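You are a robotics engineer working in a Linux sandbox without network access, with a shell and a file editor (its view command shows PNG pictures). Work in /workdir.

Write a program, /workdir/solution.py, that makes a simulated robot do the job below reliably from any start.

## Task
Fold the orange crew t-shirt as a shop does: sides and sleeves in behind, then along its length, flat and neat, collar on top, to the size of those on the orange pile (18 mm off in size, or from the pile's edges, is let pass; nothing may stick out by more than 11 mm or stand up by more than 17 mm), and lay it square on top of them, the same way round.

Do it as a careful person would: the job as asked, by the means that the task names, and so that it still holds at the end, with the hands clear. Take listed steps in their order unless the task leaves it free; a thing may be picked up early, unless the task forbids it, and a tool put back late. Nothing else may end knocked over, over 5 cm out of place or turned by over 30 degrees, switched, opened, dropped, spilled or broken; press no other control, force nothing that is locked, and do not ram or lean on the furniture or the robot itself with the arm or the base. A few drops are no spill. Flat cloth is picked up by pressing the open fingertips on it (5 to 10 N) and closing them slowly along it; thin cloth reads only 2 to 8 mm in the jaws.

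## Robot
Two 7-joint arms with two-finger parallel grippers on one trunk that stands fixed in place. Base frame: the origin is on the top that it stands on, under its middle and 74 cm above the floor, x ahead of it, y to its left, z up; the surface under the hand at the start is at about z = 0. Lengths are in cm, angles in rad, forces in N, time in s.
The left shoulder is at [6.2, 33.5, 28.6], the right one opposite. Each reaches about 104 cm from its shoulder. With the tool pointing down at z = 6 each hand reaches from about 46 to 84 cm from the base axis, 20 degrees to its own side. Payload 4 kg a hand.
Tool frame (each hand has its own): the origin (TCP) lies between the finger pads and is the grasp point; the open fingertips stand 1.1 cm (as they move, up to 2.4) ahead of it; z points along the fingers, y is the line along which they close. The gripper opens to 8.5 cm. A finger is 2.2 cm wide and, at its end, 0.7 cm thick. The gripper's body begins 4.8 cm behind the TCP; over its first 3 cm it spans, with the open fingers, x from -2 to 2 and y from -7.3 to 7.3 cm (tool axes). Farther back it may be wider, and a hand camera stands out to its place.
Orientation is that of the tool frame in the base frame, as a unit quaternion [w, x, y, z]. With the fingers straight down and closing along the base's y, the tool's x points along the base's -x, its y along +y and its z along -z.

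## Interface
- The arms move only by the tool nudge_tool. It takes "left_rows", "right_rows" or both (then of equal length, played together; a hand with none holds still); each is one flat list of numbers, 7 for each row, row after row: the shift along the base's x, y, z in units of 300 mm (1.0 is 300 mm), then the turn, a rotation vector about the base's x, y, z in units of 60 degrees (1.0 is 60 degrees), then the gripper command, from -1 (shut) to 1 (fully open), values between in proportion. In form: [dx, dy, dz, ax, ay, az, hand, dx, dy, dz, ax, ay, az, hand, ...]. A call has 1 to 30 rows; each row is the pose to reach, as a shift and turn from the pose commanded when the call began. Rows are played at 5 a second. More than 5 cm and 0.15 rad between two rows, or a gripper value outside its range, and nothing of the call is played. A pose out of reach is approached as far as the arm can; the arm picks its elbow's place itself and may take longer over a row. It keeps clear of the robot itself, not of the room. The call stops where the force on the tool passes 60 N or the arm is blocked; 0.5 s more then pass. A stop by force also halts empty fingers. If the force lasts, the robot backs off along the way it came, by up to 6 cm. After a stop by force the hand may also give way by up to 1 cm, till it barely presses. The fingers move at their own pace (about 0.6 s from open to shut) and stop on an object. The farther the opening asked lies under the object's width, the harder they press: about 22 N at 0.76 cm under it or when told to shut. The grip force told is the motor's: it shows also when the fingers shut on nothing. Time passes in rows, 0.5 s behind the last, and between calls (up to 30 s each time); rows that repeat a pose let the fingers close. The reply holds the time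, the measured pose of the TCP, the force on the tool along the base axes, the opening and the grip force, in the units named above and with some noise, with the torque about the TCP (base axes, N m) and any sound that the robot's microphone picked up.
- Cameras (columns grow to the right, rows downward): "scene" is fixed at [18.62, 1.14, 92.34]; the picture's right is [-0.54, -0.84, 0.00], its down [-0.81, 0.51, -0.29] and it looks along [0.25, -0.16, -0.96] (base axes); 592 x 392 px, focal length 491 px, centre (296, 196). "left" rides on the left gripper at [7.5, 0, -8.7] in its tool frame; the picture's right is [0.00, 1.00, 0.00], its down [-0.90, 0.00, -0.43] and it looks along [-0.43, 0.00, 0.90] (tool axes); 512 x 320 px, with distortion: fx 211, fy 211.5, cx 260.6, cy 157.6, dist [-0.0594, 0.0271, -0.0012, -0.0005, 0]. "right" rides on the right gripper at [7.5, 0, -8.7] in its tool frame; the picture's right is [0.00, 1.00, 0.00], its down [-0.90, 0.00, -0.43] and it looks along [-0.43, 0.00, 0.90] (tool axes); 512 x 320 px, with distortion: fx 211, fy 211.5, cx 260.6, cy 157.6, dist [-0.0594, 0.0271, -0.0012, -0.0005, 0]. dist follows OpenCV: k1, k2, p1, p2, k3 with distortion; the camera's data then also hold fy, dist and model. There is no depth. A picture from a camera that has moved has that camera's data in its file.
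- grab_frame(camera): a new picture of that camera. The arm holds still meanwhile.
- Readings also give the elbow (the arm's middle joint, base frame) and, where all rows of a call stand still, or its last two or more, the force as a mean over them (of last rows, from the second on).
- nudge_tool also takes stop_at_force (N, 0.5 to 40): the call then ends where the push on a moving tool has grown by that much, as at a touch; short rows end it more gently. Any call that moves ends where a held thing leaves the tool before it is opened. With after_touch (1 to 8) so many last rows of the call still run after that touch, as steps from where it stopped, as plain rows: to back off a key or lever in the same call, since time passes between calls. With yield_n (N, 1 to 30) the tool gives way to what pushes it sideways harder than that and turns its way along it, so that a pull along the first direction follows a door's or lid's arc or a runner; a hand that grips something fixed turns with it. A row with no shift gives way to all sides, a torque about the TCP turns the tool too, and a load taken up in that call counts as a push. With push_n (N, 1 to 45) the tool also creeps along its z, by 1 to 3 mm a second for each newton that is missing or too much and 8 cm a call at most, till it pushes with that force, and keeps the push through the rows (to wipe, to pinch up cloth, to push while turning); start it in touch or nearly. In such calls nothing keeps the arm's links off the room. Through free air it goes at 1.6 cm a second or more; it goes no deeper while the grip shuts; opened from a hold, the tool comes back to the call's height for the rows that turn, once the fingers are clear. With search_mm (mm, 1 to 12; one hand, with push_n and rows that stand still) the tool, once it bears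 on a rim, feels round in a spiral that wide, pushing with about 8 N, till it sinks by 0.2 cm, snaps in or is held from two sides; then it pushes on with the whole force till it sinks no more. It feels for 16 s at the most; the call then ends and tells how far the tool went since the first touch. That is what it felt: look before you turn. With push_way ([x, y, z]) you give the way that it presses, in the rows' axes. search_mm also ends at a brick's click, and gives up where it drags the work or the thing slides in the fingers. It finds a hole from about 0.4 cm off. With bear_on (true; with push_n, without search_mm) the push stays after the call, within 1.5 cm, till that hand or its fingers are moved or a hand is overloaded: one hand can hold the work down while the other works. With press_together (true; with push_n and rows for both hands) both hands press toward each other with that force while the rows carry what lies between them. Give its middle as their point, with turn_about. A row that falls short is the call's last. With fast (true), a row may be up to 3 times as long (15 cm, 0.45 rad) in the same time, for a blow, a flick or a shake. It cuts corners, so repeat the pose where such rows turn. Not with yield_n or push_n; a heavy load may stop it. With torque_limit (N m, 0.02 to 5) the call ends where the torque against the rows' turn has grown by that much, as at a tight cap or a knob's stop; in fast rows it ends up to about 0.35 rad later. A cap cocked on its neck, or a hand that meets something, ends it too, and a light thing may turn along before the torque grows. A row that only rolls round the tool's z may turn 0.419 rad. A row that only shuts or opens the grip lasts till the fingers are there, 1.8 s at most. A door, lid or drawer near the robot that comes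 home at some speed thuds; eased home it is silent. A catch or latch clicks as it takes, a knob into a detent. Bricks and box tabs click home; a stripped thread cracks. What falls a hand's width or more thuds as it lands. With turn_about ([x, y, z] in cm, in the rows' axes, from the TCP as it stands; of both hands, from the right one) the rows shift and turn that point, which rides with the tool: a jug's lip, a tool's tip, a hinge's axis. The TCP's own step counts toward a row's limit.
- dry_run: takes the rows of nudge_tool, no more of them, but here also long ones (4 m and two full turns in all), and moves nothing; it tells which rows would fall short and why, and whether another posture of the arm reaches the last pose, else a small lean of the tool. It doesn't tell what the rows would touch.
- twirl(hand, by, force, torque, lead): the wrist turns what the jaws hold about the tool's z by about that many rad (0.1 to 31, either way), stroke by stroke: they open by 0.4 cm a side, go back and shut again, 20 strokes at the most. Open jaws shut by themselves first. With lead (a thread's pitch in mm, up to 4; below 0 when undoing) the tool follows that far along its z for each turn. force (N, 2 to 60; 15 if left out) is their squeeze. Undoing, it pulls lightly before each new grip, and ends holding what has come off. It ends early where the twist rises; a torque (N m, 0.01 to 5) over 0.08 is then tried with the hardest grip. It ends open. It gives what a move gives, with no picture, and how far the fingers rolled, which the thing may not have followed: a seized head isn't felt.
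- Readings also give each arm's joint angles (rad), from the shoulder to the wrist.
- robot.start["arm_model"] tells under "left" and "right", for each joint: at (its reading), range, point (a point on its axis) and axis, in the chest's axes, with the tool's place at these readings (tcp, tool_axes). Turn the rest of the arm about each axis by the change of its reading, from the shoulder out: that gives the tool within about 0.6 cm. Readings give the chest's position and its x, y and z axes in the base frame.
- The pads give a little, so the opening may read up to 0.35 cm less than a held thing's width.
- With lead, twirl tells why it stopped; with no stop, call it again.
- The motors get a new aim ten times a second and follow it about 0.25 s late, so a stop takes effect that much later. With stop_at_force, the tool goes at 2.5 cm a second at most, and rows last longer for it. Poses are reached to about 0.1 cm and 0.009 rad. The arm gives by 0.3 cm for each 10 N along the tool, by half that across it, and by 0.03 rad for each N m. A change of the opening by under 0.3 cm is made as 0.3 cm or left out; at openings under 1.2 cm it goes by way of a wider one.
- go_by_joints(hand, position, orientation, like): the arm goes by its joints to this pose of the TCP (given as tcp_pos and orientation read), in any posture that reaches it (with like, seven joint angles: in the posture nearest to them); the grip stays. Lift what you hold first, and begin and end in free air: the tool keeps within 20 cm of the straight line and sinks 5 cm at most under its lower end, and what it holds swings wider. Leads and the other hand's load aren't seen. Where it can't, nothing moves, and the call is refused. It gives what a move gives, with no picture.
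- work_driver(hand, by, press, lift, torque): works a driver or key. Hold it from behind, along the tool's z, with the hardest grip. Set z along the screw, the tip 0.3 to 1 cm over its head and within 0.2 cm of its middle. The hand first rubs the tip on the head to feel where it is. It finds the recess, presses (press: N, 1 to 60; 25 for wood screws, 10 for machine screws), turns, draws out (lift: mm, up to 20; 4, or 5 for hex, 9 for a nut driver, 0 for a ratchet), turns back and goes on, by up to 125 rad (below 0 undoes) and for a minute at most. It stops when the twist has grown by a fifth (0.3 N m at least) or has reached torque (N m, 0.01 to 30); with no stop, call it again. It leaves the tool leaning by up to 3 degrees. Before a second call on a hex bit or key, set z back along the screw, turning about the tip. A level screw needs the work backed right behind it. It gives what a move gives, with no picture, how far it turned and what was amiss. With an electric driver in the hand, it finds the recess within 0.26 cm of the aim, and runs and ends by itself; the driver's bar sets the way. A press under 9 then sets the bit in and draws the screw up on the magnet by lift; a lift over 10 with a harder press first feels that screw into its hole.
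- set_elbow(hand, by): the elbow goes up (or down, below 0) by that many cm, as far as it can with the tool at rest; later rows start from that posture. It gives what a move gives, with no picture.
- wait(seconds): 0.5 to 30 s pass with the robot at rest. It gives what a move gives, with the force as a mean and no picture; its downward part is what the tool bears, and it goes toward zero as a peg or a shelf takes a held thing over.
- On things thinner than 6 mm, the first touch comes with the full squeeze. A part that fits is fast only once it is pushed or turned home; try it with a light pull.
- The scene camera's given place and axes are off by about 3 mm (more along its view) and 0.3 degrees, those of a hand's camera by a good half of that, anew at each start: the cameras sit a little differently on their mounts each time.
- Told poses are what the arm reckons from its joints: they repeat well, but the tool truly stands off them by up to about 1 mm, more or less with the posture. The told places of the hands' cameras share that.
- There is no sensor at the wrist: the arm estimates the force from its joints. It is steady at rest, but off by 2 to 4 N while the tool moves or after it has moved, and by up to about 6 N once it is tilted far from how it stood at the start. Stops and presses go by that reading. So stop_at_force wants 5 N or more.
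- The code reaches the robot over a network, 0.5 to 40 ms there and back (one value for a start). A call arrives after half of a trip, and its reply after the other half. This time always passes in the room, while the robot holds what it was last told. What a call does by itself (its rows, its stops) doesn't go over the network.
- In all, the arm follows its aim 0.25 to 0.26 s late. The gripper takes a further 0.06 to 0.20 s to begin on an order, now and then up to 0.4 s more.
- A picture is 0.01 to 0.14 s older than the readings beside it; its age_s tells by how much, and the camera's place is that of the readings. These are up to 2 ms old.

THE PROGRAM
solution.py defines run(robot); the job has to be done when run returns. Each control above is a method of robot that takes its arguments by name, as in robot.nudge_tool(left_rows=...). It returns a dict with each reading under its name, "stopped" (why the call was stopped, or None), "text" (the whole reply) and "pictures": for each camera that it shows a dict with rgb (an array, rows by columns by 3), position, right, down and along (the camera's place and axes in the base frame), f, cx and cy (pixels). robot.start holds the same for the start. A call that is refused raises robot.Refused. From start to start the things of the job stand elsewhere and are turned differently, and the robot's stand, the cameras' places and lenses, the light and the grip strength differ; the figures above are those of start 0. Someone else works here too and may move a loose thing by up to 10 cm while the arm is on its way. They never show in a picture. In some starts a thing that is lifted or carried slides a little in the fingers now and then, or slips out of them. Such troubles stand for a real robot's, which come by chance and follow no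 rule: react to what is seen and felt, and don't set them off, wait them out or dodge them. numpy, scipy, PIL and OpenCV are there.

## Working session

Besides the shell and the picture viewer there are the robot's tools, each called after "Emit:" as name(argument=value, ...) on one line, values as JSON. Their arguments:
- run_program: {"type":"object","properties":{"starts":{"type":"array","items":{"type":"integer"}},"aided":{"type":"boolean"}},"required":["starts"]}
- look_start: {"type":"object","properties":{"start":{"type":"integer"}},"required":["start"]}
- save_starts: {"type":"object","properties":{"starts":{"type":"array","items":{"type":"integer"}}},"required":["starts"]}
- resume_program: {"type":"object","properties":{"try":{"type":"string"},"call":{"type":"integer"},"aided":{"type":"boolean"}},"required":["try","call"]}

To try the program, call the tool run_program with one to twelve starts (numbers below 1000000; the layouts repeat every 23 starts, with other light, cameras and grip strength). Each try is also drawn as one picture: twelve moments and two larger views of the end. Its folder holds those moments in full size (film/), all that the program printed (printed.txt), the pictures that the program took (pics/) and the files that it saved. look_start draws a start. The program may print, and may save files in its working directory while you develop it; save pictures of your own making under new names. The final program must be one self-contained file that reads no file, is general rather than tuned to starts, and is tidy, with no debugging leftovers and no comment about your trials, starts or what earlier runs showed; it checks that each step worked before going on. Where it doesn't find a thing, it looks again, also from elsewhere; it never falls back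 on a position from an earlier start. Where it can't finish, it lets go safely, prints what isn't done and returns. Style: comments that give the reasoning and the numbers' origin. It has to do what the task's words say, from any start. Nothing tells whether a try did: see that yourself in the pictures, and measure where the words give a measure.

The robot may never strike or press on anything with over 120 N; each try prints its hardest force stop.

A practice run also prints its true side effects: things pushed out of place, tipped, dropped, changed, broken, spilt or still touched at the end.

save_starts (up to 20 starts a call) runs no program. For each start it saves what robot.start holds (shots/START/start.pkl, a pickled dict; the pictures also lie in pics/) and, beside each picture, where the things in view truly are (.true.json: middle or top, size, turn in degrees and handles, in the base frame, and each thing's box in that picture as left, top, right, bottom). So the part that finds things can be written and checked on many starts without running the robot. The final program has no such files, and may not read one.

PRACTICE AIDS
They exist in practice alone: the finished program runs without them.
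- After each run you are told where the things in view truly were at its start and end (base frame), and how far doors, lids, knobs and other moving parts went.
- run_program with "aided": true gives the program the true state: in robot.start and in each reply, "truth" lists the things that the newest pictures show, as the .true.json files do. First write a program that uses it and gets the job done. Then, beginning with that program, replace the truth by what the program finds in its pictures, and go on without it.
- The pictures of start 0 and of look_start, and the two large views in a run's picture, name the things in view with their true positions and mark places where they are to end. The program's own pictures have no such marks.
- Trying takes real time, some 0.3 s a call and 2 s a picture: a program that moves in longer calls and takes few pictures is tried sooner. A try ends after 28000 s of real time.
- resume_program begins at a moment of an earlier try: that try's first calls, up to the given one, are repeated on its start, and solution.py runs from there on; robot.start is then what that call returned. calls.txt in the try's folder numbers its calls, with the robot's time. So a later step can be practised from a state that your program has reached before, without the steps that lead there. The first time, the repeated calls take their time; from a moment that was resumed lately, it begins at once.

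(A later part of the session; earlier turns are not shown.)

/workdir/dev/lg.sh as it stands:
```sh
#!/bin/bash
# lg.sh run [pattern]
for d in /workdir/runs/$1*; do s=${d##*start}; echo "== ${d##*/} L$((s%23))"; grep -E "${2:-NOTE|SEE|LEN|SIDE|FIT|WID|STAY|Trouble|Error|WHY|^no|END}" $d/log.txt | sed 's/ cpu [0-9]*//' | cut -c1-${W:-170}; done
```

```bash
cd /workdir; cat src/h_pile.py; cat src/e_shirt.py
```

```text
    # Onto the pile. Often only one hand reaches it, and from one hand the folded shirt cannot
    # hang without falling open. So it is slid to a berth beside the pile and drawn up from there.

    def see_folded(self, centre, base):
        """A folded shirt that lies on the height `base`: its view, the frame of its print,
        and how well that matches. Its outline is 1 cm, its print 2.3 cm over the base."""
        picture = self.picture_of(centre, 42)
        views = [TopView([picture], self.bench, centre, 30, base + z, None if base else self.bench.pile.box(1.5)) for z in (1.0, 2.3)]
        if not views[0].cloth.any() or not views[1].cloth.any():
            raise Trouble("the folded shirt is not in sight")
        return views[0], *find_print(views[1], norm(views[1].grid.xy - centre) < 18)

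    def see_packet(self, centre):
        """The folded shirt on the top: its slab, its rim and the frame of its print; None if
        it is not neat or not of the pile's size."""
        for _ in range(2):
            view, marks, match = self.see_folded(centre, 0.0)
            cloth = Cloth(view, self.bench)
            if norm(cloth.centre - centre) < 5 and match > 0.85:
                break
            centre = cloth.centre
        packet = fit_slab(view, Slab(cloth.centre, marks.first, SLAB_SIZE, 2.3))
        off, out = np.abs(packet.size - self.bench.pile.size).max(), packet.distance(cloth.rim).max()
        self.show(cloth, "packet", [packet.corners()])
        self.note("packet", packet.centre, round(bearing(packet.first)), packet.size, round(out, 1), round(match, 2), packet.local(marks.origin), round(wrap(bearing(marks.first) - bearing(packet.first)), 1), round(cloth.area / packet.size.prod(), 2))
        if match < 0.85 or off > self.leeway() or out > 1.0 or cloth.area < 0.85 * packet.size.prod():
            return None
        return packet, cloth.rim, marks

    def leeway(self):
        """Of the 1.8 cm that the task lets pass, a part is kept back for errors of measure."""
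        return min(1.4 + 0.1 * self.tucks, 1.8)

    def plan_pull(self, packet):
        """The plan for drawing the packet onto the pile by the middle of its nearer side.
        It follows the hand like a cart with its axle TAIL behind, so that axle is led along
        a smooth curve. The plan's `bend` sums up how much that curve turns."""
        pile = self.bench.pile
        side = np.sign((pile.centre - packet.centre) @ pile.second)
        out, end = side * packet.second, side * pile.second
        hold = Hold(packet.world((-0.3, side * packet.size[1] / 2)), out, self.bite, self.bite + 2.5)
        goal = pile.world(packet.local(hold.spots(0)[1])) + 0.4 * end       # the pile gives a little
        first, last = hold.spots(0)[1] - TAIL * out, goal - TAIL * end
        length = norm(last - first)
        a, b = (wrap(bearing(last - first) - bearing(way)) for way in (out, end))
        curve = interpolate.CubicHermiteSpline((0, 1), (first, last), (out * length, end * length))

        # Stops as (share of the curve, cm ahead of it, height). 6.6 cm over the pile the drooping
        # corners just clear its edge; held higher, the packet curls.
        stops = [(0.02, 0, 4)] + [(f, -f, pile.top + 6.6) for f in np.linspace(0.08, 1, 6)] + [(1, 0, pile.top + 1)]

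        def ways(i):
            """The edge lies down best from fingers that trail; a wall or the arm's reach may forbid it."""
            found = []
            for trail, aside, flip in itertools.product(PULL_TRAILS, (0, 17, -17, 34, -34), (1, -1)):
                r = tool_down(out * flip, left_of(out) * aside)
                p = tips_at(at(hold.spots(0)[0]), r, hold.opening)
                poses = [(p + UP * HOVER, r), (p, r)]
                for f, ahead, z in stops:
                    way = unit(curve(f, 1))
                    r = tool_down(way * flip, left_of(way) * aside - way * trail * min(12 * f, 1))
                    poses.append((tips_at(at(curve(f) + (TAIL + ahead) * way, z), r, 0.0), r))
                # Only the outer finger moves as they open; any drag on the upper half would ruck it.
                p = poses[-1][0] + 2.3 * flip * r[:, 1] + 0.3 * r[:, 2]
                poses += [(p, r), (p + at(1.7 * end, 5.6), r), (p + at(0.7 * end, 11), r)]
                found.append(((25 - trail) / 50 + abs(aside) / 100, poses, (0, flip)))
            return {HANDS[i]: found}

        with self.rig.on_pile():
            i, plan = self.rig.choose([0.0, 0.0], ways)
        plan.holds = {HANDS[i]: hold}
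        plan.side, plan.bend = side, abs(a) + abs(b) + abs(a + b) + 4 * short(3.5, abs(length - BERTH - 1.5))
        return plan

    def berth(self, size):
        """The best place from which to draw the packet onto the pile, and the bend of that pull."""
        pile = self.bench.pile
        side, turn = (v.ravel() for v in np.meshgrid((1, -1), np.arange(-40, 41, 5)))
        end, axle = bearing(pile.first) + 90 * side, TAIL + self.bite - size[1] / 2
        centre = pile.centre - axle * heading(end) - BERTH * heading(end - turn / 2) + axle * heading(end - turn)
        berths = facing(centre, bearing(pile.first) - turn)
        outline = along_rim(Slab((0, 0), heading(0), size, 0).corners(), 4.0)
        price = (turn / 20) ** 2 + short(self.slide_room(berths.world(outline)), 2.0) + norm(centre - self.home()) / 20
        for i in np.argsort(price)[:12]:
            try:
                return berths[i], self.plan_pull(Slab(centre[i], berths.first[i], size, 0)).bend
            except Trouble:
                continue
        raise Trouble("no hand reaches the pile")

    def slide_toward(self, packet, berth):
        """Slide the packet to the berth, or to a place on the way. Returns where it is then."""
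        bench, pivot = self.bench, np.zeros(2)
        outline = along_rim(packet.local(packet.corners()), 4.0)
        xy = bench.grid.xy[::3, ::3].reshape(-1, 2)
        xy = np.r_[[berth.origin, packet.centre], xy[(bench.room(xy) > 9) & (norm(xy - packet.centre) < 70)]]
        place, share = (v.ravel() for v in np.meshgrid(range(len(xy)), (1, 0.75, 0.5, 0.25, 0)))
        left = (1 - share) * wrap(bearing(berth.first) - bearing(packet.first))
        goals = facing(xy[place], bearing(berth.first) - left)
        prices = (self.slide_price(goals, berth, pivot, outline) + norm(goals.origin - berth.origin) / 25 + np.abs(left) / 45
                  + short(self.slide_room(goals.world(outline)), min(self.slide_room(berth.world(outline)), 2.0)))
        stays = (norm(goals.origin - packet.centre) < 6) & (np.abs(wrap(bearing(goals.first) - bearing(packet.first))) < 15)
        prices[1:] += 0.5 + 3 * stays[1:]
        plan = self.plan_slide(packet, pivot[None], outline, goals, prices)
        self.slide(plan)
        return plan.frame.origin

    def pull(self, plan):
        rig, (hand,) = self.rig, plan.holds
        self.pinch(plan, leeway=1.5)
        if rig.opening(hand) < 0.4:         # both halves read 0.5 cm or more, the upper one alone 0.3
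            self.bite = min(self.bite + 0.6, 5.8)
            raise Trouble("only the upper half was pinched")
        rig.move(*(plan.leg(k) | {"step": 3.0} for k in range(2, len(plan) - 3)))
        self.check_grip(plan.holds)
        rig.withdraw({hand: (*plan.leg(-3)[hand], 5.0), "rows": 4}, plan.leg(-2), {hand: (*plan.leg(-1)[hand], OPEN)})

    def stroke(self, strokes, opening=3.0):
        """Strokes over the shirt on the pile, each from, to (in the pile's frame) and height."""
        rig, pile = self.rig, self.bench.pile
        stops = [stop for a, b, z in strokes for stop in ((a, 5.5), (a, z), (b, z), (b, 5.5))]

        def ways(i):
            arm, found = rig.arms[HANDS[i]], []
            for closing in heading(bearing(arm.outward(pile.centre)) + np.array([90, -90, 50, -50, 130, -130])):
                poses = []
                for uv, z in [(stops[0][0], 11), *stops, (stops[-1][0], 11)]:
                    xy = pile.world(uv)
                    r = tool_down(closing, arm.easy_lean(at(xy, pile.top + 6), way=left_of(closing), limit=44))
                    poses.append((tips_at(at(xy, pile.top + z), r, opening), r))
                found.append((np.mean([1 + r[2, 2] for _, r in poses]) * 3, poses, None))
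            return {HANDS[i]: found}

        with rig.on_pile():
            i, plan = rig.choose([rig.reach(h, pile.centre) for h in HANDS], ways)
        rig.begin(plan)
        rig.move(*({HANDS[i]: (*plan.leg(k)[HANDS[i]], opening), "rows": 2 if k % 4 in (2, 3) else 1} for k in range(1, len(plan))),
                 {HANDS[i]: (None, None, OPEN), "rows": 3})

    def smooth(self, side):
        """The corners that led have lagged by about 2 cm, which leaves humps beside them: brush
        them out lightly (pressed, the cloth is 0.7 cm thick), then pat the collar and the fold."""
        strokes = [((7, 6.5), (8.3, 7.8), 0.8), ((-6.5, 7), (-7.7, 8.5), 0.8)]
        strokes += [(uv, uv, 0.2) for uv in ((-9, 0), (-5, 0), (5, 5), (9, 6), (9, 0), (9, -6))]
        self.stroke([(np.array(a) * (1, side), np.array(b) * (1, side), z) for a, b, z in strokes])

    def lies_well(self, rim):
        """Whether the shirt lies square on the pile. Its edges show where they stand out; where
        they fall short, they are told by the print, in whose frame its `rim` is given."""
        pile = self.bench.pile
        view, marks, match = self.see_folded(pile.centre, pile.top)
        seen = pile.local(view.grid.outline(view.grid.piece(view.grid.morph(view.cloth, cv2.MORPH_OPEN, 0.5), pile.centre)))
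        told = pile.local(marks.world(rim))
        over, reckoned = (np.r_[-uv.min(0), uv.max(0)] - np.tile(pile.size / 2, 2) for uv in (seen, told))
        turn = wrap(bearing(marks.first) - bearing(pile.first))
        self.show_top(view, "onpile", [pile.corners(), marks.world(rim)])
        self.note("onpile", over, reckoned, round(turn, 1), round(match, 2))
        return match > 0.85 and abs(turn) < 7 and max(over.max(), -reckoned.min()) < self.leeway()

    def show_top(self, *what):
        pass

    def lift_off(self):
        """Take the shirt off the pile again. Returns where to look for it."""
        pile = self.bench.pile
        with self.rig.on_pile():
            plan = self.plan_lay([ridge_hold(pile.world((-5, 0)), pile.top)], self.lane)
        return self.do_lay(plan)

    def pile_is_bare(self):
        """Whether the print on top of the pile is that of its own top shirt, going by its height."""
        pile = self.bench.pile
        above = self.picture_of(pile.centre, 42)
        aside = self.picture_of(pile.centre, 42, offset=-16 * self.rig.arms[above.camera].outward(pile.centre))
        height, agreement = print_height([above, aside], pile)
        return agreement > 0.8 and height < pile.top + 0.3

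    def stack(self, centre):
        """Bring the folded shirt onto the pile. Returns False if it is not fit for that."""
        checked = False
        for _ in range(10):
            found = self.see_packet(centre)
            if found is None:
                break
            packet, rim, marks = found
            if not checked and norm(packet.centre - self.bench.pile.centre) < BERTH + 8:
                checked = self.measure_pile(self.bench.pile.centre)
            berth, bend = self.berth(packet.size)
            plan = attempt(self.plan_pull, packet)
            self.note("berth", berth.origin, round(bearing(berth.first)), round(bend), plan and round(plan.bend))
            if plan and plan.bend < bend + 14:
                self.note("pull", plan.cost, plan)
                self.pull(plan)
                self.placed = marks.local(rim)
                self.lies_well(self.placed)
                self.smooth(plan.side)
                return True
            centre = self.slide_toward(packet, berth)
            self.look = centre, None
        return False

    # The whole

    def step(self):
        """Look at the shirt and take it a step on. Returns whether the job is done."""
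        if self.placed is not None:
            rim, self.placed = self.placed, None
            if self.lies_well(rim):
                return True
            self.look, self.name = self.lift_off(), "lane"
        cloth = self.see_shirt(*self.look, name=self.name)
        if cloth is None:
            if self.pile_is_bare():
                raise Lost("the shirt is nowhere on the top")
            self.look, self.name = self.lift_off(), "lane"
            return False
        self.look = cloth.centre, None
        if cloth.shirt and cloth.area < 700:        # a packet covers 530 cm2, a strip 950
            self.last = None
            if self.stack(cloth.centre):
                return False
            cloth = self.see_shirt(*self.look, name="badpacket") or cloth
        strip = self.as_strip(cloth)
        look = strip and self.fold_length(*strip)
        self.look = look or self.do_lay(self.next_lay(cloth))
        self.name = {None: "strip" if self.slides else "tucked", self.lane: "lane", self.diagonal: "diag", self.side: "side", self.fold: "strip"}[self.last]
        return False

    def do(self, steps=70):
        self.look, self.name = (self.survey(), None), "heap"
        self.plan_lays()
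        while steps > 0 or self.placed is not None:
            steps -= 1
            try:
                if self.step():
                    return
            except Trouble as why:
                self.note("Trouble", why)
                self.make_safe()
                self.name = "unknown"
        raise Trouble("the shirt would not come out neat enough")


# ----------------------------------------------------------------- the shirt

# The shirt as measured lying flat: u runs from the hem to the collar, v across.
HEM, ARMPIT, TIP, SEAM, NECK = np.array([(0, 17.7), (31, 17.25), (38.4, 26.5), (43.3, 14.5), (47.7, 5.6)])
HALF_OUTLINE = np.array([HEM, ARMPIT, (30.8, 21.1), TIP, SEAM, NECK, (46.8, 2.5)])
OUTLINE = np.concatenate([HALF_OUTLINE, HALF_OUTLINE[::-1] * [1, -1]])
MIRROR = np.array([1.0, -1.0])
SLEEVE_TOP = np.array([42.0, 17.7])         # on its upper edge, in line with the shirt's side
DIAGONAL = norm(TIP - HEM * MIRROR)
LENGTH = NECK[0]
SLAB_MIDDLE = 36.4              # where the pile's shirts have their middle, going by the print
HALF_WIDTH = 10.1               # with both sides folded in; the last fold spreads it to the pile's
STRIP = np.array([(0, 1), (LENGTH, 1), (LENGTH, -1), (0, -1)]) * [1, HALF_WIDTH]


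def along_rim(polygon, step=1.0):
    """Points at even steps round a polygon."""
    closed = np.concatenate([polygon, polygon[:1]])
    way = np.r_[0, np.cumsum(norm(np.diff(closed, axis=0)))]
    return np.column_stack([np.interp(np.arange(0, way[-1], step), way, c) for c in closed.T])


def inside(polygon, points):
    """Signed distance of points to a polygon's rim, positive inside."""
    contour = polygon.astype(np.float32)
    return np.array([cv2.pointPolygonTest(contour, (float(x), float(y)), True)
                     for x, y in points.reshape(-1, 2)]).reshape(points.shape[:-1])


def spread_over(polygon, step=6.0):
    """Points evenly over a polygon, with its corners."""
    points = Grid(polygon.min(0) + 1, polygon.max(0), step).xy.reshape(-1, 2)
    return np.concatenate([points[inside(polygon, points) > 0], polygon])


def shirt_in(frames, first, second):
    """The shirt's own frame, where it trails behind two held points of its +v side."""
    t = unit(first - second)
    own = Frame((first + second) / 2, t, -left_of(t))
    return Frame(frames.world(own.local(np.zeros(2))), *(frames.way(np.array([own.first[k], own.second[k]])) for k in (0, 1)))


class Cloth:
    """The shirt in a view: its cells and its rim. For each point of the rim: whether it
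    is a true edge on the bare top, and the way that points out of the cloth."""
    STEP = 0.5                  # between the rim's points

    def __init__(self, view, bench):
        self.view, grid = view, view.grid
        cloth = view.cloth & (bench.depth(grid.xy) > -4)
        by_pile = bench.pile.distance(grid.xy)
        # Cloth on both sides of the pile may be one piece that lies across it.
        labels, count = ndimage.label(cloth | (~view.known & (by_pile < 5)))
        areas = np.bincount(labels[cloth], minlength=count + 1) * grid.cell ** 2
        self.area = areas.max()
        if self.area < 100:             # even a tight heap covers twice that
            raise Trouble("the shirt is not in sight")
        self.mask = cloth & (labels == areas.argmax())
        self.mask &= grid.morph(grid.morph(self.mask, cv2.MORPH_OPEN, 1.0), cv2.MORPH_DILATE, 4.0)
        self.cells = grid.xy[self.mask]
        self.centre = self.cells.mean(0)
        self.depth = grid.depth(self.mask)
        self.sure = view.known & (bench.depth(grid.xy) > 0.5)
        self.sure[[0, -1]] = self.sure[:, [0, -1]] = False
        self.rim = rim = along_rim(ndimage.gaussian_filter1d(grid.outline(self.mask), 1.5, 0, mode="wrap"), self.STEP)
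        self.true_edge = grid.read(grid.depth(self.sure), rim) > 0.7
        self.unseen = (~self.true_edge & (bench.depth(rim) > 2) & (bench.pile.distance(rim) > 5)).sum() * self.STEP
        # Within 4 cm of an edge point: where the cloth's weight lies, and its share,
        # which is a half on a straight edge and a quarter at a square corner.
        disc = grid.disc(4.0).astype(np.float32)
        self.share, *middle = (grid.read(cv2.filter2D((self.mask * layer).astype(np.float32), -1, disc / disc.sum()), rim)
                               for layer in (1.0, grid.xy[..., 0], grid.xy[..., 1]))
        self.out = unit(rim - np.column_stack(middle) / self.share[:, None])
        self.corners = np.flatnonzero((self.share == ndimage.minimum_filter1d(self.share, 11, mode="wrap"))
                                      & (self.share < 0.44) & self.true_edge)
        self.print_area = (view.print * self.mask).sum() * grid.cell ** 2
        # A whole print lying flat covers 60 cm2 and correlates with its pattern by 0.9.
        self.print_frame, match = find_print(view, self.mask)
        self.shirt = None
        if self.print_area > 42 and match > 0.85:
            self.shirt = facing(self.print_frame.world((SLAB_MIDDLE, 0)), bearing(-self.print_frame.first))

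    def nearest(self, xy):
        """The rim's point that lies nearest to a place, corners preferred."""
        return (norm(self.rim - xy) + 15 * self.share).argmin()

    def gap(self, xy):
        """How far points (the last axis but one) lie off the cloth's edge, on average."""
        grid = self.view.grid
        return np.where(grid.read(self.sure.astype(np.float32), xy) > 0.5, np.abs(grid.read(self.depth, xy)), 1.5).mean(-1)

    def flanks(self):
        """Stretches of the rim that look like the shirt's side: from the hem's corner by the
        armpit's notch to the sleeve's tip, and on along the shoulder. Each comes as its
        unlikeness and the rim's points at the tip, 9.5 cm beyond it, and at the hem's corner."""
        rim, share, count, found = self.rim, self.share, len(self.rim), []
        hollow = dot(np.roll(rim, 6, 0) + np.roll(rim, -6, 0) - 2 * rim, self.out)
        notches = np.flatnonzero((hollow == ndimage.maximum_filter1d(hollow, 15, mode="wrap")) & (hollow > 1.2))
        for armpit, way in itertools.product(notches, (1, -1)):
            options = []
            for hem, tip in itertools.permutations(self.corners, 2):
                side, sleeve = (way * steps % count * self.STEP for steps in (armpit - hem, tip - armpit))
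                if not (18 < side < 38 and 7 < sleeve < 20):
                    continue
                first = unit(rim[armpit] - rim[hem])
                frame = Frame((0, 0), first, left_of(first) * np.sign(left_of(first) @ self.out[armpit]))
                frame.origin = rim[armpit] - frame.way(ARMPIT)
                beyond = (tip + way * int(9.5 / self.STEP)) % count
                shorter = frame.local(rim[hem])[0]      # pleats shorten the side; nothing lengthens it
                off = [shorter / (5 if shorter > 0 else 2), (side - ARMPIT[0] + shorter) / 2,
                       norm(frame.local(rim[tip]) - TIP) / 4, norm(frame.local(rim[beyond]) - SLEEVE_TOP) / 4,
                       *short(0.27, share[[hem, tip]]) / 0.08]
                options.append((norm(np.array(off)), (tip, beyond, hem)))
            found += sorted(options)[:1]
        return sorted(found)

    def fit_corner(self, shirt):
        """Fit the flat shirt's hem and side to the cloth round their corner, from a frame
        on. Returns the new frame and the gap that is left within 10 cm of the corner."""
        grid, rim = self.view.grid, along_rim(OUTLINE)
        away = norm(rim - HEM)
        weights, sure = np.exp(-(away / 14) ** 2), self.sure.astype(np.float32)

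        def misfit(change):
            xy = shirt.moved(HEM, change[:2], change[2]).world(rim)
            return weights * grid.read(self.depth, xy) * grid.read(sure, xy)

        def slopes(change):     # over steps that are longer than a cell's grain
            return np.column_stack([(misfit(change + step) - misfit(change - step)) / 0.4 for step in 0.2 * np.eye(3)])

        first = np.r_[self.rim[self.nearest(shirt.world(HEM))] - shirt.world(HEM), 0.0]
        change = optimize.least_squares(misfit, first, slopes, loss="cauchy", f_scale=0.6, x_scale=[1, 1, 2]).x
        fitted = shirt.moved(HEM, change[:2], change[2])
        return fitted, self.gap(fitted.world(rim[away < 11])) + short(6.0, norm(change[:2])) + short(20.0, abs(change[2]))

    def fit_shoulder(self, shirt):
        """The like for the shoulder; the print tells all but how far up it lies."""
        rim = along_rim(OUTLINE)
        shifts = np.arange(-2.5, 1.6, 0.2)[:, None] * [1, 0]
        gaps = [self.gap(shirt.world(rim[(rim[:, 0] > 40) & (np.abs(rim[:, 1] - 8) < 7)] + shift)) for shift in shifts]
        return Frame(shirt.world(shifts[np.argmin(gaps)]), shirt.first, shirt.second), min(gaps)

    def sides(self, frame, places):
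        """Where the cloth begins and ends along the frame's second axis, at places on its first."""
        u, v = frame.local(self.cells).T
        rows = [v[np.abs(u - place) < 0.5] for place in places]
        return np.array([(row.min(), row.max()) if len(row) else (0.0, 0.0) for row in rows])

    def strip(self):
        """The frame of a shirt with its sides folded in, its length and its sides."""
        _, size, degrees = cv2.minAreaRect(self.rim.astype(np.float32))
        first = heading(degrees + 90 * (size[1] > size[0]))
        first *= np.sign((self.print_frame.origin - self.centre) @ first) or 1
        frame = Frame(self.centre, first, left_of(first))
        for _ in range(2):
            hem, neck = np.percentile(frame.local(self.cells)[:, 0], [0.3, 99.9])
            places = hem + np.arange(2.0, 39.0)
            slope, offset = np.polyfit(places - hem, self.sides(frame, places).mean(1), 1)
            first = unit(frame.way((1, slope)))
            frame = Frame(frame.world((hem, offset)), first, left_of(first))
        return frame, neck - hem, self.sides(frame, np.arange(2.0, 43.0))
```

```bash
cd /workdir; cat src/f_hands.py
```

```text
# ------------------------------------------------------------ handling cloth

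HOVER = 9.0                     # fingertips over the cloth before a pinch


class Hold:
    """A pinch at a point of the cloth's edge, `out` pointing off the cloth.

    Without `across`, one fingertip is set down `bite` inside the edge and stays
    there, while the other sweeps the edge up against it. With it, both are set
    down `bite` inside and close along that direction, raising a small ridge.
    `swings` are turns of the closing line that do as well, `splays` leans that keep
    two hands apart, `support` the height of what the cloth lies on."""

    def __init__(self, point, out, bite=3.0, opening=5.0, across=None, swings=(0,), splays=((0, 0),), support=0.0):
        self.point, self.out, self.across = np.array(point), unit(out), across
        self.bite, self.opening, self.swings, self.splays, self.support = bite, opening, swings, np.array(splays, float), support

    def closing(self, swing):
        return turned(self.out if self.across is None else self.across, swing)

    def spots(self, swing):
        """The middle between the fingertips when they touch down, and when shut."""
        if self.across is not None:
            return (self.point - self.out * self.bite,) * 2
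        shut = self.point - self.closing(swing) * (self.bite - 0.2)
        return shut + self.closing(swing) * (self.opening / 2 - 0.2), shut

    def fingers(self, swing):
        """Where the two fingertips touch down."""
        return self.spots(swing)[0] + np.outer((1, -1), self.closing(swing)) * (self.opening / 2 + 0.4)

    def placed(self, frame):
        """This hold, given in a frame, as it is on the top."""
        return Hold(frame.world(self.point), frame.way(self.out), self.bite, self.opening,
                    None if self.across is None else frame.way(self.across),
                    [swing * frame.handedness() for swing in self.swings], frame.way(self.splays), self.support)


def turn_price(degrees):
    """For turning the line between two hands that hold the shirt."""
    return (degrees / 100) ** 4


def drawn_out(hang, draw):
    """The stops (as in Lay) that draw out a shirt which hangs down by `hang`. Its far end
    stays where it touches if the hands sink no faster than they go on. What a short
    draw leaves is let down in a fold at the end."""
    top = hang + 4
    low = max(top - draw, 4.5)
    return [(draw * (1 - f), top + (low - top) * f, 24 * f) for f in (0.0, 0.3, 0.65, 1.0)] + [(0.0, 3.3, 30)]


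def doubled_under(hang, draw):
    """The stops that lay only the nearest `draw` cm flat; the rest goes under it."""
    return [(draw - 15, hang + 4, 0), (draw, draw, 0), (draw - 4, draw - 2, 0), (0.4 * draw, 0.5 * draw, 14), (0.0, 3.3, 28)]


class Lay:
    """A kind of lay, and its price at every place on the bench.

    In a lay the shirt is lifted by one hold, or two that are `span` apart when taut,
    until it hangs free; then it is drawn down onto the top so that it trails out flat
    behind the hands. It ends in a frame: the origin between the hands, the first axis
    toward the first hold, the second along the cloth.

    `paths` are (stops, price), the stops being (place on the second axis, height,
    degrees by which the fingers trail). judge(frames, stops) prices
    how the shirt would lie."""
    TURNS = np.arange(0, 360, 10)

    def __init__(self, rig, bench, span, paths, judge):
        self.span, self.paths = span, [stops for stops, _ in paths]
        self.offsets = np.array([span / 2, -span / 2] if span else [0.0])
        xy = bench.grid.xy[::2, ::2].reshape(-1, 2)
        reach = np.sort([rig.reach(h, xy) for h in HANDS], 0)[len(self.offsets) - 1]
        xy = xy[(xy[:, 0] > 0) & (reach < 2) & (bench.room(xy) > 1)]
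        place, turn, side = (v.ravel() for v in np.meshgrid(range(len(xy)), self.TURNS, (1, -1) if span else (1,)))
        frames = Frame(xy[place], heading(turn), left_of(heading(turn)) * side[:, None])
        frames = frames[(bench.room(self.hands_at(frames, 0.0)) > 1).all(1)]
        parts = []
        for k, (stops, extra) in enumerate(paths):
            price = extra + self.hazard(bench, frames, stops)
            some = np.argsort(price)[:12000]
            parts.append((some, np.full(len(some), k), price[some] + judge(frames[some], stops)))
        some, self.path, self.own = (np.concatenate(v) for v in zip(*parts))
        self.frames = frames[some]
        self.prices = {hands: self.own + np.concatenate([self.effort(rig, frames[part[0]], hands, stops)
                                                         for part, stops in zip(parts, self.paths)])
                       for hands in itertools.permutations(HANDS, len(self.offsets))}
        least = np.full((2, len(self.TURNS)), 9.0)
        np.minimum.at(least, self.index(self.frames), np.min(list(self.prices.values()), 0))
        self.least = (least[:, None] + turn_price(wrap(self.TURNS[:, None] - self.TURNS))).min(2) - least.min()

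    def index(self, frames):
        return (frames.handedness() < 0).astype(int), np.round(bearing(frames.first) / 10).astype(int) % len(self.TURNS)

    def onward(self, frames):
        """What this kind of lay costs more than at best, for holds that lie along the
        first axis of the frames and are to end in a frame of the same handedness."""
        return self.least[self.index(frames)]

    def blame(self, frame):
        """Raise the price round a frame in which the lay has failed."""
        near = (norm(self.frames.origin - frame.origin) < 10) & (dot(self.frames.second, frame.second) > 0.9)
        self.prices = {hands: price + 1.0 * near for hands, price in self.prices.items()}

    def hands_at(self, frames, place):
        return frames.world(np.c_[self.offsets, place + 0 * self.offsets])

    def hazard(self, bench, frames, stops):
        """A price for what the hanging cloth would brush, and for holding it out over the
        floor, where it would be lost if it slipped; a single hand must not do that."""
        places = [place for place, _, _ in stops]
        swept = frames.world(list(itertools.product(np.linspace(-0.5, 0.5, 5 if self.span else 2) * max(self.span, 10),
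                                                    np.linspace(min(places), max(places), 6))))
        return ((short(np.minimum(bench.fence(swept), bench.clear(swept)).min(1), 6.0) / 5) ** 2
                + 2 * (bench.pile.distance(swept) < 0).mean(1)
                + (short(bench.pile.distance(self.hands_at(frames, 0.0)).min(1), 7.0) / 5) ** 2
                + (short(bench.depth(self.hands_at(frames, places[0])).mean(1), 0.0 if self.span else 12.0) / 8) ** 2)

    def effort(self, rig, frames, hands, stops):
        """A rough price for the arms."""
        price = 0.0
        for (place, z, trail), weight in ((stops[0], 0.5), (stops[2], 0.5), (stops[-1], 1.0)):
            xy = self.hands_at(frames, place)
            for k, h in enumerate(hands):
                if z < 5 and self.span:
                    price = price + rig.reach(h, xy[:, k], -frames.second, 3.0, -trail)
                else:
                    price = price + weight * rig.reach(h, xy[:, k], None, z - 3, limit=min(36 + z, 72))
            if self.span:
                price = price + weight * rig.tangle({h: xy[:, k] for k, h in enumerate(hands)})
        return price


class Hands:
    """Looking at cloth, pinching it, and laying it down."""

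    def __init__(self, robot):
        self.rig = Rig(robot)
        self.bench = Bench(self.rig)

    # Looking

    def pictures_of(self, centre, long_way, height=58.0, apart=12.0):
        """Pictures of a place from both hands, side by side over it; from one, where
        there is no room for both."""
        rig = self.rig
        left = long_way * np.sign(long_way[1] + 1e-6) * apart
        plan = rig.rehearse({h: view_ways(rig.arms[h], centre + side * left, height, long_way)
                             for h, side in zip(HANDS, (1, -1))}, breadth=90)
        if plan is None:
            return [self.picture_of(centre, height, long_way)]
        rig.begin(plan)
        pictures = [rig.picture(h) for h in HANDS]
        self.bench.learn(pictures)
        return pictures

    def picture_of(self, centre, height, long_way=None, offset=None):
        """One hand's picture of a place, from straight above it or `offset` aside."""
        rig = self.rig

        def ways(i):
            found = view_ways(rig.arms[HANDS[i]], centre, height, long_way)
            if offset is not None:
                found = [(norm((p + r @ CAMERA_PLACE)[:2] - centre - offset) / 15, [(p, r)], None)
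                         for _, [(p, r)], _ in found]
            return {HANDS[i]: found}

        i, plan = rig.choose([0.2 * rig.reach(h, centre) for h in HANDS], ways)
        rig.begin(plan)
        picture = rig.picture(HANDS[i])
        self.bench.learn([picture])
        return picture

    # Pinching

    def pinch_ways(self, hand, hold):
        """The ways (as in Rig.trial) in which a hand can take a hold. The tool leans
        only about its closing line, so that both fingertips touch."""
        arm, ways = self.rig.arms[hand], []
        for swing, splay, flip in itertools.product(hold.swings, hold.splays, (1, -1)):
            closing, (spot, _) = hold.closing(swing), hold.spots(swing)
            if hold.support == 0 and self.bench.room(hold.fingers(swing)).min() < 0.7:
                continue
            side = left_of(closing)
            lean = arm.easy_lean(at(spot, hold.support + 2), side * (splay @ side), side, 36 - norm(splay) / 2)
            r = tool_down(closing * flip, lean)
            p = tips_at(at(spot, hold.support), r, hold.opening)
            ways.append(((abs(swing) + norm(lean)) / 150, [(p + UP * HOVER, r), (p, r)], (swing, flip, tuple(splay))))
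        return ways

    def carry_pose(self, hand, p, closing, wish=(0.0, 0.0), way=None, limit=60):
        """The tool at p, leaning as little off `wish` as the arm's reach allows."""
        arm = self.rig.arms[hand]
        lean = arm.easy_lean(p, np.array(wish)) if way is None else arm.easy_lean(
            p, arm.easy_lean(p, np.array(wish), way, limit), None, 24)
        return p, tool_down(closing, lean)

    def carry_ways(self, hand, hold, stops, way=None, pinches=None):
        """The ways to take a hold and carry it through stops: (place, turn, lean)."""
        return [(price, poses + [self.carry_pose(hand, p, turned(hold.closing(swing) * flip, turn),
                                                 turned(splay, turn) + lean, way) for p, turn, lean in stops],
                 (swing, flip, splay)) for price, poses, (swing, flip, splay) in pinches or self.pinch_ways(hand, hold)]

    def check_edge(self, hand, hold, leeway):
        """See from close above that the edge is still where it was, and aim at it anew."""
        picture = self.rig.picture(hand)
        steps = np.arange(-4.5, 4.6, 0.15)
        xy = hold.point + steps[:, None, None] * hold.out + np.linspace(-0.6, 0.6, 5)[:, None] * left_of(hold.out)
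        seen, red = picture.sample(np.concatenate([xy, np.full((*xy.shape[:2], 1), 0.6)], -1), picture.redness)
        seen = seen.all(1)
        if seen[np.abs(steps) < 1.5].all():
            cloth = np.median(red, 1) - self.bench.wood_colour(picture)[0] > CLOTH_RED / 2
            edges = steps[:-1][cloth[:-1] & ~cloth[1:] & seen[:-1] & seen[1:]] + 0.075
            if len(edges) == 0 or np.abs(edges).min() > leeway:
                raise Trouble("the cloth is no longer where it was seen")
            hold.point = hold.point + hold.out * edges[np.abs(edges).argmin()]

    def pinch(self, plan, leeway=3.0):
        """Take a plan's holds; those on an edge may have moved by `leeway`."""
        rig, holds = self.rig, plan.holds
        rig.begin(plan)
        for h, hold in holds.items():
            if hold.bite:
                self.check_edge(h, hold, leeway)
        down = {h: tips_at(at(hold.spots(plan.notes[h][0])[0], hold.support), rig.aim[h][1], hold.opening)
                for h, hold in holds.items()}
        rig.move({h: (down[h] + UP * 4, None, holds[h].opening) for h in holds} | {"rows": 3},
                 {h: (down[h] + UP * 1.2,) for h in holds}, {h: (down[h] + UP * 0.15,) for h in holds} | {"rows": 2})
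        # The arm gives by 0.4 cm for 10 N: where it stands now is the cloth's level, and
        # 0.25 cm under that presses with 6 N. The tips grow longer as they close.
        rig.move({h: (tips_at(at(hold.spots(plan.notes[h][0])[1], hold.support + rig.pose(h)[0][2] - down[h][2] - 0.3),
                              rig.aim[h][1], 0.0), None, 0.0) for h, hold in holds.items()} | {"rows": 5})
        self.check_grip(holds)

    def check_grip(self, hands):
        if any(self.rig.opening(h) < 0.12 for h in hands):      # cloth reads 0.2 cm or more
            raise Trouble("the fingers hold no cloth")

    def stretch(self, span):
        """Draw the hands apart until the cloth between them is taut, as is expected
        at about `span`: beyond that its pull grows by 1 to 2 N for each cm."""
        rig, slack = self.rig, np.inf
        way = unit(rig.aim["left"][0] - rig.aim["right"][0])
        while (apart := norm(rig.aim["left"][0] - rig.aim["right"][0])) < span + 7:
            step = 0.6 if apart > span - 4 else 1.2
            rig.move({h: (rig.aim[h][0] + way * side * step,) for h, side in zip(HANDS, (1, -1))})
            pull = (rig.force("right") - rig.force("left")) @ way / 2
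            slack = min(slack, pull, 1.0)
            if pull > max(slack, -1.0) + 2.5:
                break
        self.check_grip(HANDS)
        return norm(rig.aim["left"][0] - rig.aim["right"][0])

    def let_go(self, legs):
        """Open a little while drawing off along the first leg, which leaves the cloth
        lying flat; open fully on the way up."""
        rig = self.rig
        first, *rest = legs
        rig.withdraw({h: (rig.aim[h][0] + (p - rig.aim[h][0]) * 0.25, None, 4.0) for h, (p, r) in first.items()} | {"rows": 3},
                     first, *({h: (*pose, OPEN) for h, pose in leg.items()} for leg in rest))

    # Choosing places

    def home(self):
        """The roomiest place that both hands reach."""
        xy = self.bench.grid.xy[60:110, 60:140].reshape(-1, 2)
        price = short(self.bench.room(xy), 25) / 10 + sum(self.rig.reach(h, xy) for h in HANDS)
        return xy[(price + np.abs(xy[:, 1]) / 50).argmin()]

    def pinch_price(self, frames, *holds):
        """A rough price for taking holds (one or two) that are given in frames."""
        rig, prices, spots = self.rig, [], [frames.world(hold.spots(0)[1]) for hold in holds]
        for hands in itertools.permutations(HANDS, len(holds)):
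            price = rig.tangle(dict(zip(hands, spots))) if len(holds) == 2 else 0.0
            for h, hold, spot in zip(hands, holds, spots):
                price = price + np.min([rig.reach(h, spot, frames.way(left_of(hold.closing(swing)))) + abs(swing) / 150
                                        for swing in hold.swings], 0)
            prices.append(price)
        # Cloth seldom lies just as planned, so 3 cm of room are asked round the fingers.
        return np.min(prices, 0) + sum((short(self.bench.room(frames.world(hold.fingers(0))).min(-1), 3.0) / 2.5) ** 2
                                       for hold in holds)

    # Laying

    def plan_lay(self, holds, kind, extra=0.0):
        """The hands, the frame and the plan for a lay; `extra` is added to its frames' prices."""
        rig, frames, span, count = self.rig, kind.frames, kind.span, len(kind.own)
        start = np.array([hold.point for hold in holds])
        middle = start.mean(0)
        turn = wrap(bearing(frames.first) - bearing(start[0] - start[-1])) if span else np.zeros(count)
        # On the way to the first stop the cloth hangs under the hands and must pass the columns.
        there = frames.origin + frames.second * np.array([stops[0][0] for stops in kind.paths])[kind.path, None]
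        extra = extra + turn_price(turn)
        for f in (0.25, 0.5, 0.75):
            line = heading(bearing(start[0] - start[-1]) + f * turn)[:, None] * np.linspace(-0.5, 0.5, 5)[:, None] * span
            extra = extra + short(self.bench.fence((middle + (there - middle) * f)[:, None] + line).min(1), 6.0) / 6
        options, totals, traits = [], [], []
        for hands, price in kind.prices.items():
            pinches = {h: self.pinch_ways(h, hold) for h, hold in zip(hands, holds)}
            pinches = {h: list({way[2]: way for _, way, _, _ in rig.trial(h, ways)}.values()) for h, ways in pinches.items()}
            plan = rig.rehearse(pinches)
            if plan:
                options.append((hands, pinches))
                totals.append(price + extra + plan.cost / 2)
                traits.append(np.c_[frames.origin / 7, frames.first * 3, frames.second, np.full(count, len(options))])
        if not options:
            raise Trouble("the arms do not reach the holds")

        def build(index):
            (hands, pinches), i = options[index // count], index % count
            frame, built = frames[i], {}
            (b, z, _), *rest = kind.paths[kind.path[i]]
            # The fingers trail at the end, so that what they hold lies down forward.
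            rest += [(-4, rest[-1][1] + 1.5, rest[-1][2]), (-4, 14, rest[-1][2] / 2)]
            for h, hold, a in zip(hands, holds, kind.offsets):
                # Until it is stretched the cloth keeps the slack that it had.
                near = np.sign(a) * (norm(hold.spots(0)[1] - middle) - 0.7)
                between = (middle + frame.world((0, b))) / 2 + turned(unit(hold.point - middle), turn[i] / 2) * abs(near)
                stops = [(at(hold.spots(0)[1], 10), 0, 0), (at(between, 0.7 * z), turn[i] / 2, 0), (at(frame.world((near, b)), z), turn[i], 0)]
                stops += [(at(frame.world((a, place)), height), turn[i], frame.second * trail) for place, height, trail in rest]
                if not span:        # a single hand turns along with its arm
                    out = rig.arms[h].outward
                    stops = [(p, wrap(bearing(out(p)) - bearing(out(hold.point))), 0) for p, _, _ in stops]
                built[h] = self.carry_ways(h, hold, stops, frame.second if span else None, pinches[h])
            return built

        index, plan = rig.choose(np.concatenate(totals), build, np.concatenate(traits))
        frame = frames[index % count]
        self.note("lay", options[index // count][0], frame.origin, round(bearing(frame.first)), round(bearing(-frame.second)), kind.paths[kind.path[index % count]][0][0], round(plan.cost, 2), np.concatenate(totals)[index], kind.own[index % count], plan)
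        plan.holds, plan.frame, plan.kind = dict(zip(options[index // count][0], holds)), frame, kind
        return plan

    def lay(self, plan):
        """Lift the shirt by a plan's holds and lay it."""
        rig, span = self.rig, plan.kind.span
        self.pinch(plan)
        try:
            rig.move(plan.leg(2), plan.leg(3), plan.leg(4))
            self.check_grip(plan.holds)
            wider = at(plan.frame.first) * (self.stretch(span) - 1.2 - span) / 2 if span else 0.0
            legs = [{h: (plan.poses[h][k][0] + wider * sign, plan.poses[h][k][1]) for h, sign in zip(plan.holds, (1, -1))}
                    for k in range(5, len(plan))]
            rig.move(*legs[:-2])
            self.check_grip(plan.holds)
            self.let_go(legs[-2:])
        except Trouble:
            plan.kind.blame(plan.frame)
            raise

    def plan_carry(self, holds, paths, way=None):
        """The plan for carrying holds through their stops."""
        orders = list(itertools.permutations(HANDS, len(holds)))
        i, plan = self.rig.choose([0.0, 0.0], lambda i: {
            h: self.carry_ways(h, hold, stops, way) for h, hold, stops in zip(orders[i], holds, paths)})
        plan.holds = dict(zip(orders[i], holds))
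        return plan

    # Sliding

    def slide_room(self, xy):
        """The least room round an outline that is slid; it may hang 3 cm over the top's edge."""
        bench = self.bench
        return np.min([bench.clear(xy), bench.pile.distance(xy) - 1, bench.depth(xy) + 4], 0).min(-1)

    def slide_price(self, starts, goals, pivot, outline):
        """A price for straight slides between frames, and for what the outline would meet."""
        shift, turn = goals.world(pivot) - starts.world(pivot), wrap(bearing(goals.first) - bearing(starts.first))
        rooms = np.array([self.slide_room(starts.moved(pivot, shift * f, turn * f).world(outline)) for f in np.linspace(0, 1, 7)])
        return norm(shift) / 150 + turn_price(1.3 * turn) + short(rooms, np.minimum(rooms[[0, -1]].min(0), 1.0)).sum(0) / 2

    def plan_slide(self, now, spots, outline, goals, prices):
        """The plan for pressing the open fingertips on spots of a folded shirt and sliding
        it over the top into one of some frames. Spots and outline are in its frame."""
        rig, pivot = self.rig, np.mean(spots, 0)
        shift, turn = goals.world(pivot) - now.world(pivot), wrap(bearing(goals.first) - bearing(now.first))
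        price = prices + self.slide_price(now, goals, pivot, outline)
        orders, totals = list(itertools.permutations(HANDS, len(spots))), []
        for hands in orders:
            totals.append(price.copy())
            for frames in (now, goals):
                places = {h: frames.world(spot) for h, spot in zip(hands, spots)}
                totals[-1] += sum(rig.reach(h, xy, limit=30.0) for h, xy in places.items()) / 2
                totals[-1] += rig.tangle(places) / 2 if len(spots) == 2 else 0.0

        def build(index):
            built, i = {}, index % len(price)
            for h, spot in zip(orders[index // len(price)], spots):
                built[h] = []
                for way in [(0, 1), (0, -1), (1, 0), (-1, 0)]:
                    poses = []
                    for f in (0.0, 0.5, 1.0):
                        frame = now.moved(pivot, shift[i] * f, turn[i] * f)
                        p, closing = at(frame.world(spot)), frame.way(way)
                        r = tool_down(closing, rig.arms[h].easy_lean(p + UP * 2, way=left_of(closing), limit=36))
                        poses.append((tips_at(p, r, OPEN), r))
                    lifted = [(p + UP * HOVER, r) for p, r in poses]
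                    built[h].append((0.2 * abs(way[0]), lifted[:1] + poses + lifted[-1:], None))
            return built

        traits = np.concatenate([np.c_[shift / 7, turn / 15, np.full(len(turn), k)] for k in range(2)])
        index, plan = rig.choose(np.concatenate(totals), build, traits)
        plan.frame = goals[index % len(price)]
        self.note("slide", orders[index // len(price)], shift[index % len(price)], turn[index % len(price)], plan.cost, prices[index % len(price)], plan)
        return plan

    def slide(self, plan):
        rig = self.rig
        rig.begin(plan)
        heights = self.press(plan.leg(1), 3.0, 5.0)
        rig.withdraw(*({h: (p + UP * heights[h], r) for h, (p, r) in plan.leg(k).items()} | {"step": 1.3} for k in (2, 3)), plan.leg(4))

    def press(self, poses, clear, force):
        """Lower the fingertips from `clear` over poses until they press with a force.
        Returns how far over the poses they have stayed."""
        rig, heights, unloaded = self.rig, dict.fromkeys(poses, clear), None
        while True:
            rig.withdraw({h: (p + UP * heights[h], r) for h, (p, r) in poses.items()})
            unloaded = unloaded or {h: rig.force(h)[2] for h in poses}
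            going = [h for h in poses if rig.force(h)[2] - unloaded[h] < force and heights[h] > -0.2]
            if not going:
                return heights
            for h in going:
                heights[h] -= 0.6 if heights[h] > 1.6 else 0.25

    def make_safe(self):
        """After a step went wrong: put down on the top what is still held, open the
        hands and raise them."""
        rig = self.rig
        rig.aim = {h: rig.pose(h) for h in HANDS}
        for h in HANDS:
            if rig.grip[h] < OPEN and rig.opening(h) < 0.12:
                rig.play({h: (rig.aim[h][0] + UP * 2, None, OPEN), "rows": 3})
        holding = [h for h in HANDS if rig.opening(h) < 3.0]
        if holding:
            middle = np.mean([rig.aim[h][0] for h in holding], 0)
            if middle[2] > 12:
                shift = self.home() - middle[:2]
                for z in (middle[2], 9.0):
                    rig.play({h: self.carry_pose(h, at(rig.aim[h][0][:2] + shift, z), rig.aim[h][1][:2, 1]) for h in holding})
                    shift = np.zeros(2)
        for h in HANDS:
            p = rig.aim[h][0]
            if rig.opening(h) < OPEN - 0.5:
                rig.play({h: (p + UP * 0.5, None, OPEN), "rows": 4})
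            if p[2] < 15:
                rig.play({h: self.carry_pose(h, at(p, 16), rig.aim[h][1][:2, 1])})

    def note(self, *words):
        pass
```

```bash
cd /workdir; W=200 dev/lg.sh 080_start531 'NOTE (packet|berth|pull|onpile|pile)|TRUTH|RESULT|Trouble' | tail -40; W=200 dev/lg.sh 080_start539 'NOTE (packet|berth|pull|onpile|pile)|TRUTH|RESULT|Trouble' | tail -30; ls runs/080_start531 runs/080_start539; cat dev/tt.py
```

```text
== 080_start531 L2
NOTE pile [68.4, 52.3] -55.17 [23.6, 21.4] 4.2 0.96907675
NOTE packet [28.2, -10.2] -120 [24.6, 21.9] 0.0 0.91 [-0.4, 0.4] 2.7 0.89
NOTE berth [45.4, 36.3] -55 0 326
NOTE packet [45.3, 36.0] -56 [24.2, 22.0] -0.0 0.91 [-0.4, 0.4] 3.0 0.89
NOTE pile [68.4, 52.5] -55.4 [23.6, 21.4] 4.2 0.9531132
NOTE berth [45.4, 36.6] -55 0 4
NOTE pull 0.77
TRUTH c [ 0.5 -7.4] top 8.1 corners [[4.4, 7.6], [-6.2, 11.2], [-12.4, -16.2], [3.8, -28.1]] own [[-0.1, -26.6], [-8.5, -20.4], [-5.2, -2.7], [-4.6, -13.8], [-9.9, 0.5]] pile moved [-0.1 -0.3]
NOTE onpile [-0.9, 11.9, -0.9, 1.1] [0.5, -0.4, -0.5, 0.9] 2.7 0.75
TRUTH c [ 0.6 -7.4] top 7.5 corners [[4.9, 7.6], [-6.9, 11.2], [-12.4, -16.2], [3.8, -28.1]] own [[-0.1, -26.6], [-8.4, -20.5], [-5.2, -2.6], [-4.3, -14.1], [-10.1, 0.6]] pile moved [-0.1 -0.3]
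NOTE onpile [-0.9, 14.3, -0.5, 1.2] [0.4, -0.2, -0.4, 0.7] 3.0 0.74
RESULT not done the shirt would not come out neat enough
== 080_start539 L10
NOTE pile [69.7, 46.9] -13.12 [23.9, 21.6] 4.2 0.9523004
NOTE packet [32.9, -9.9] -123 [24.3, 22.5] -0.0 0.93 [-1.9, -0.9] 2.5 0.88
NOTE berth [63.3, 19.6] -13 0 259
NOTE packet [57.7, 16.7] -69 [24.1, 22.6] -0.0 0.93 [-2.0, -0.6] 2.0 0.89
NOTE pile [69.7, 47.4] -13.16 [24.0, 21.6] 4.2 0.98048735
NOTE berth [63.3, 20.1] -13 0 61
NOTE packet [63.4, 19.9] -15 [24.4, 22.4] 0.2 0.93 [-2.0, -0.8] 2.7 0.89
NOTE berth [63.3, 20.1] -13 0 3
NOTE pull 0.48
TRUTH c [-0.2 -7.1] top 7.9 corners [[11.4, -12.0], [2.5, 9.4], [-10.6, 5.8], [0.5, -28.2]] own [[-3.3, -25.5], [-10.5, -15.7], [-5.0, -1.8], [-5.3, -15.4], [-10.3, -0.5]] pile moved [-0.2 -0.2]
NOTE onpile [-0.1, 14.1, -0.4, 0.4] [-0.1, -0.6, 0.6, 2.3] -4.3 0.88
TRUTH c [-0.3 -7. ] top 7.3 corners [[11.4, -12.0], [2.6, 9.5], [-11.7, 5.7], [0.5, -28.2]] own [[-3.3, -25.5], [-10.4, -15.8], [-5.6, -1.3], [-5.3, -15.5], [-11.1, -0.2]] pile moved [-0.2 -0.2]
NOTE onpile [0.2, 14.7, -0.8, 0.6] [0.1, 0.0, 1.0, 2.3] -7.2 0.87
RESULT not done the shirt would not come out neat enough
runs/080_start531:
calls.txt
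film
film.png
log.txt
pics
pics.pkl
plan_02_lay.png
plan_04_lay.png
plan_06_lay.png
plan_08_lay.png
plan_10_lay.png
plan_11_lay.png
plan_13_tuck.png
plan_16_slide.png
plan_18_pull.png
plan_21_lay.png
plan_23_lay.png
plan_25_lay.png
plan_27_lay.png
plan_29_lay.png
printed.txt
solution.py
states.pkl
top_01_heap.png
top_03_lane.png
top_05_lane.png
top_07_diag.png
top_09_side.png
top_12_strip.png
top_14_tucked.png
top_15_packet.png
top_17_packet.png
top_19_onpile.png
top_20_onpile.png
top_22_lane.png
top_24_lane.png
top_26_lane.png
top_28_diag.png

runs/080_start539:
calls.txt
film
film.png
log.txt
pics
pics.pkl
plan_02_lay.png
plan_04_lay.png
plan_06_lay.png
plan_08_lay.png
plan_10_lay.png
plan_11_lay.png
plan_13_tuck.png
plan_16_slide.png
plan_18_slide.png
plan_20_pull.png
plan_23_lay.png
plan_25_lay.png
plan_27_lay.png
plan_29_lay.png
plan_31_lay.png
printed.txt
solution.py
states.pkl
top_01_heap.png
top_03_lane.png
top_05_lane.png
top_07_diag.png
top_09_side.png
top_12_strip.png
top_14_tucked.png
top_15_packet.png
top_17_packet.png
top_19_packet.png
top_21_onpile.png
top_22_onpile.png
top_24_lane.png
top_26_lane.png
top_28_diag.png
top_30_lane.png
# tt.py cols size glob... : sheet of top views (cropped about the middle by CROP)
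import sys,glob,cv2,numpy as np,os,re
c,W=int(sys.argv[1]),int(sys.argv[2]); k=float(os.environ.get('CROP',1))
key=lambda f:[int(x) for x in re.findall(r'\d+',f)]
fs=sorted({f for g in sys.argv[3:] for f in glob.glob('/workdir/runs/'+g)},key=key); ims=[]
for f in fs:
    a=cv2.imread(f); h,w=a.shape[:2]; a=a[int(h*(1-k)/2):int(h*(1+k)/2),int(w*(1-k)/2):int(w*(1+k)/2)]
    s=W/max(a.shape[:2]); a=cv2.resize(a,None,fx=s,fy=s,interpolation=cv2.INTER_AREA)[:W,:W]; im=np.zeros((W,W,3),'u1'); im[:a.shape[0],:a.shape[1]]=a
    d=f.split('/')[-2]; t=f"{d[:3]}s{d.split('start')[1]}L{key(d)[1]%23} {f.split('/')[-1][:-4].replace('top_','')}"
    cv2.putText(im,t,(3,13),0,.45,(0,0,0),3); cv2.putText(im,t,(3,13),0,.45,(0,255,255),1); ims.append(im)
while len(ims)%c: ims.append(ims[0]*0)
cv2.imwrite('/workdir/dev/v.png',np.vstack([np.hstack(ims[i:i+c]) for i in range(0,len(ims),c)]))
```

```bash
cd /workdir; CROP=0.75 python3 dev/tt.py 4 400 '080_start531/top_1[2579]*' '080_start539/top_1[29]*' '080_start539/top_2[12]*'
```

```text
(no output)
```

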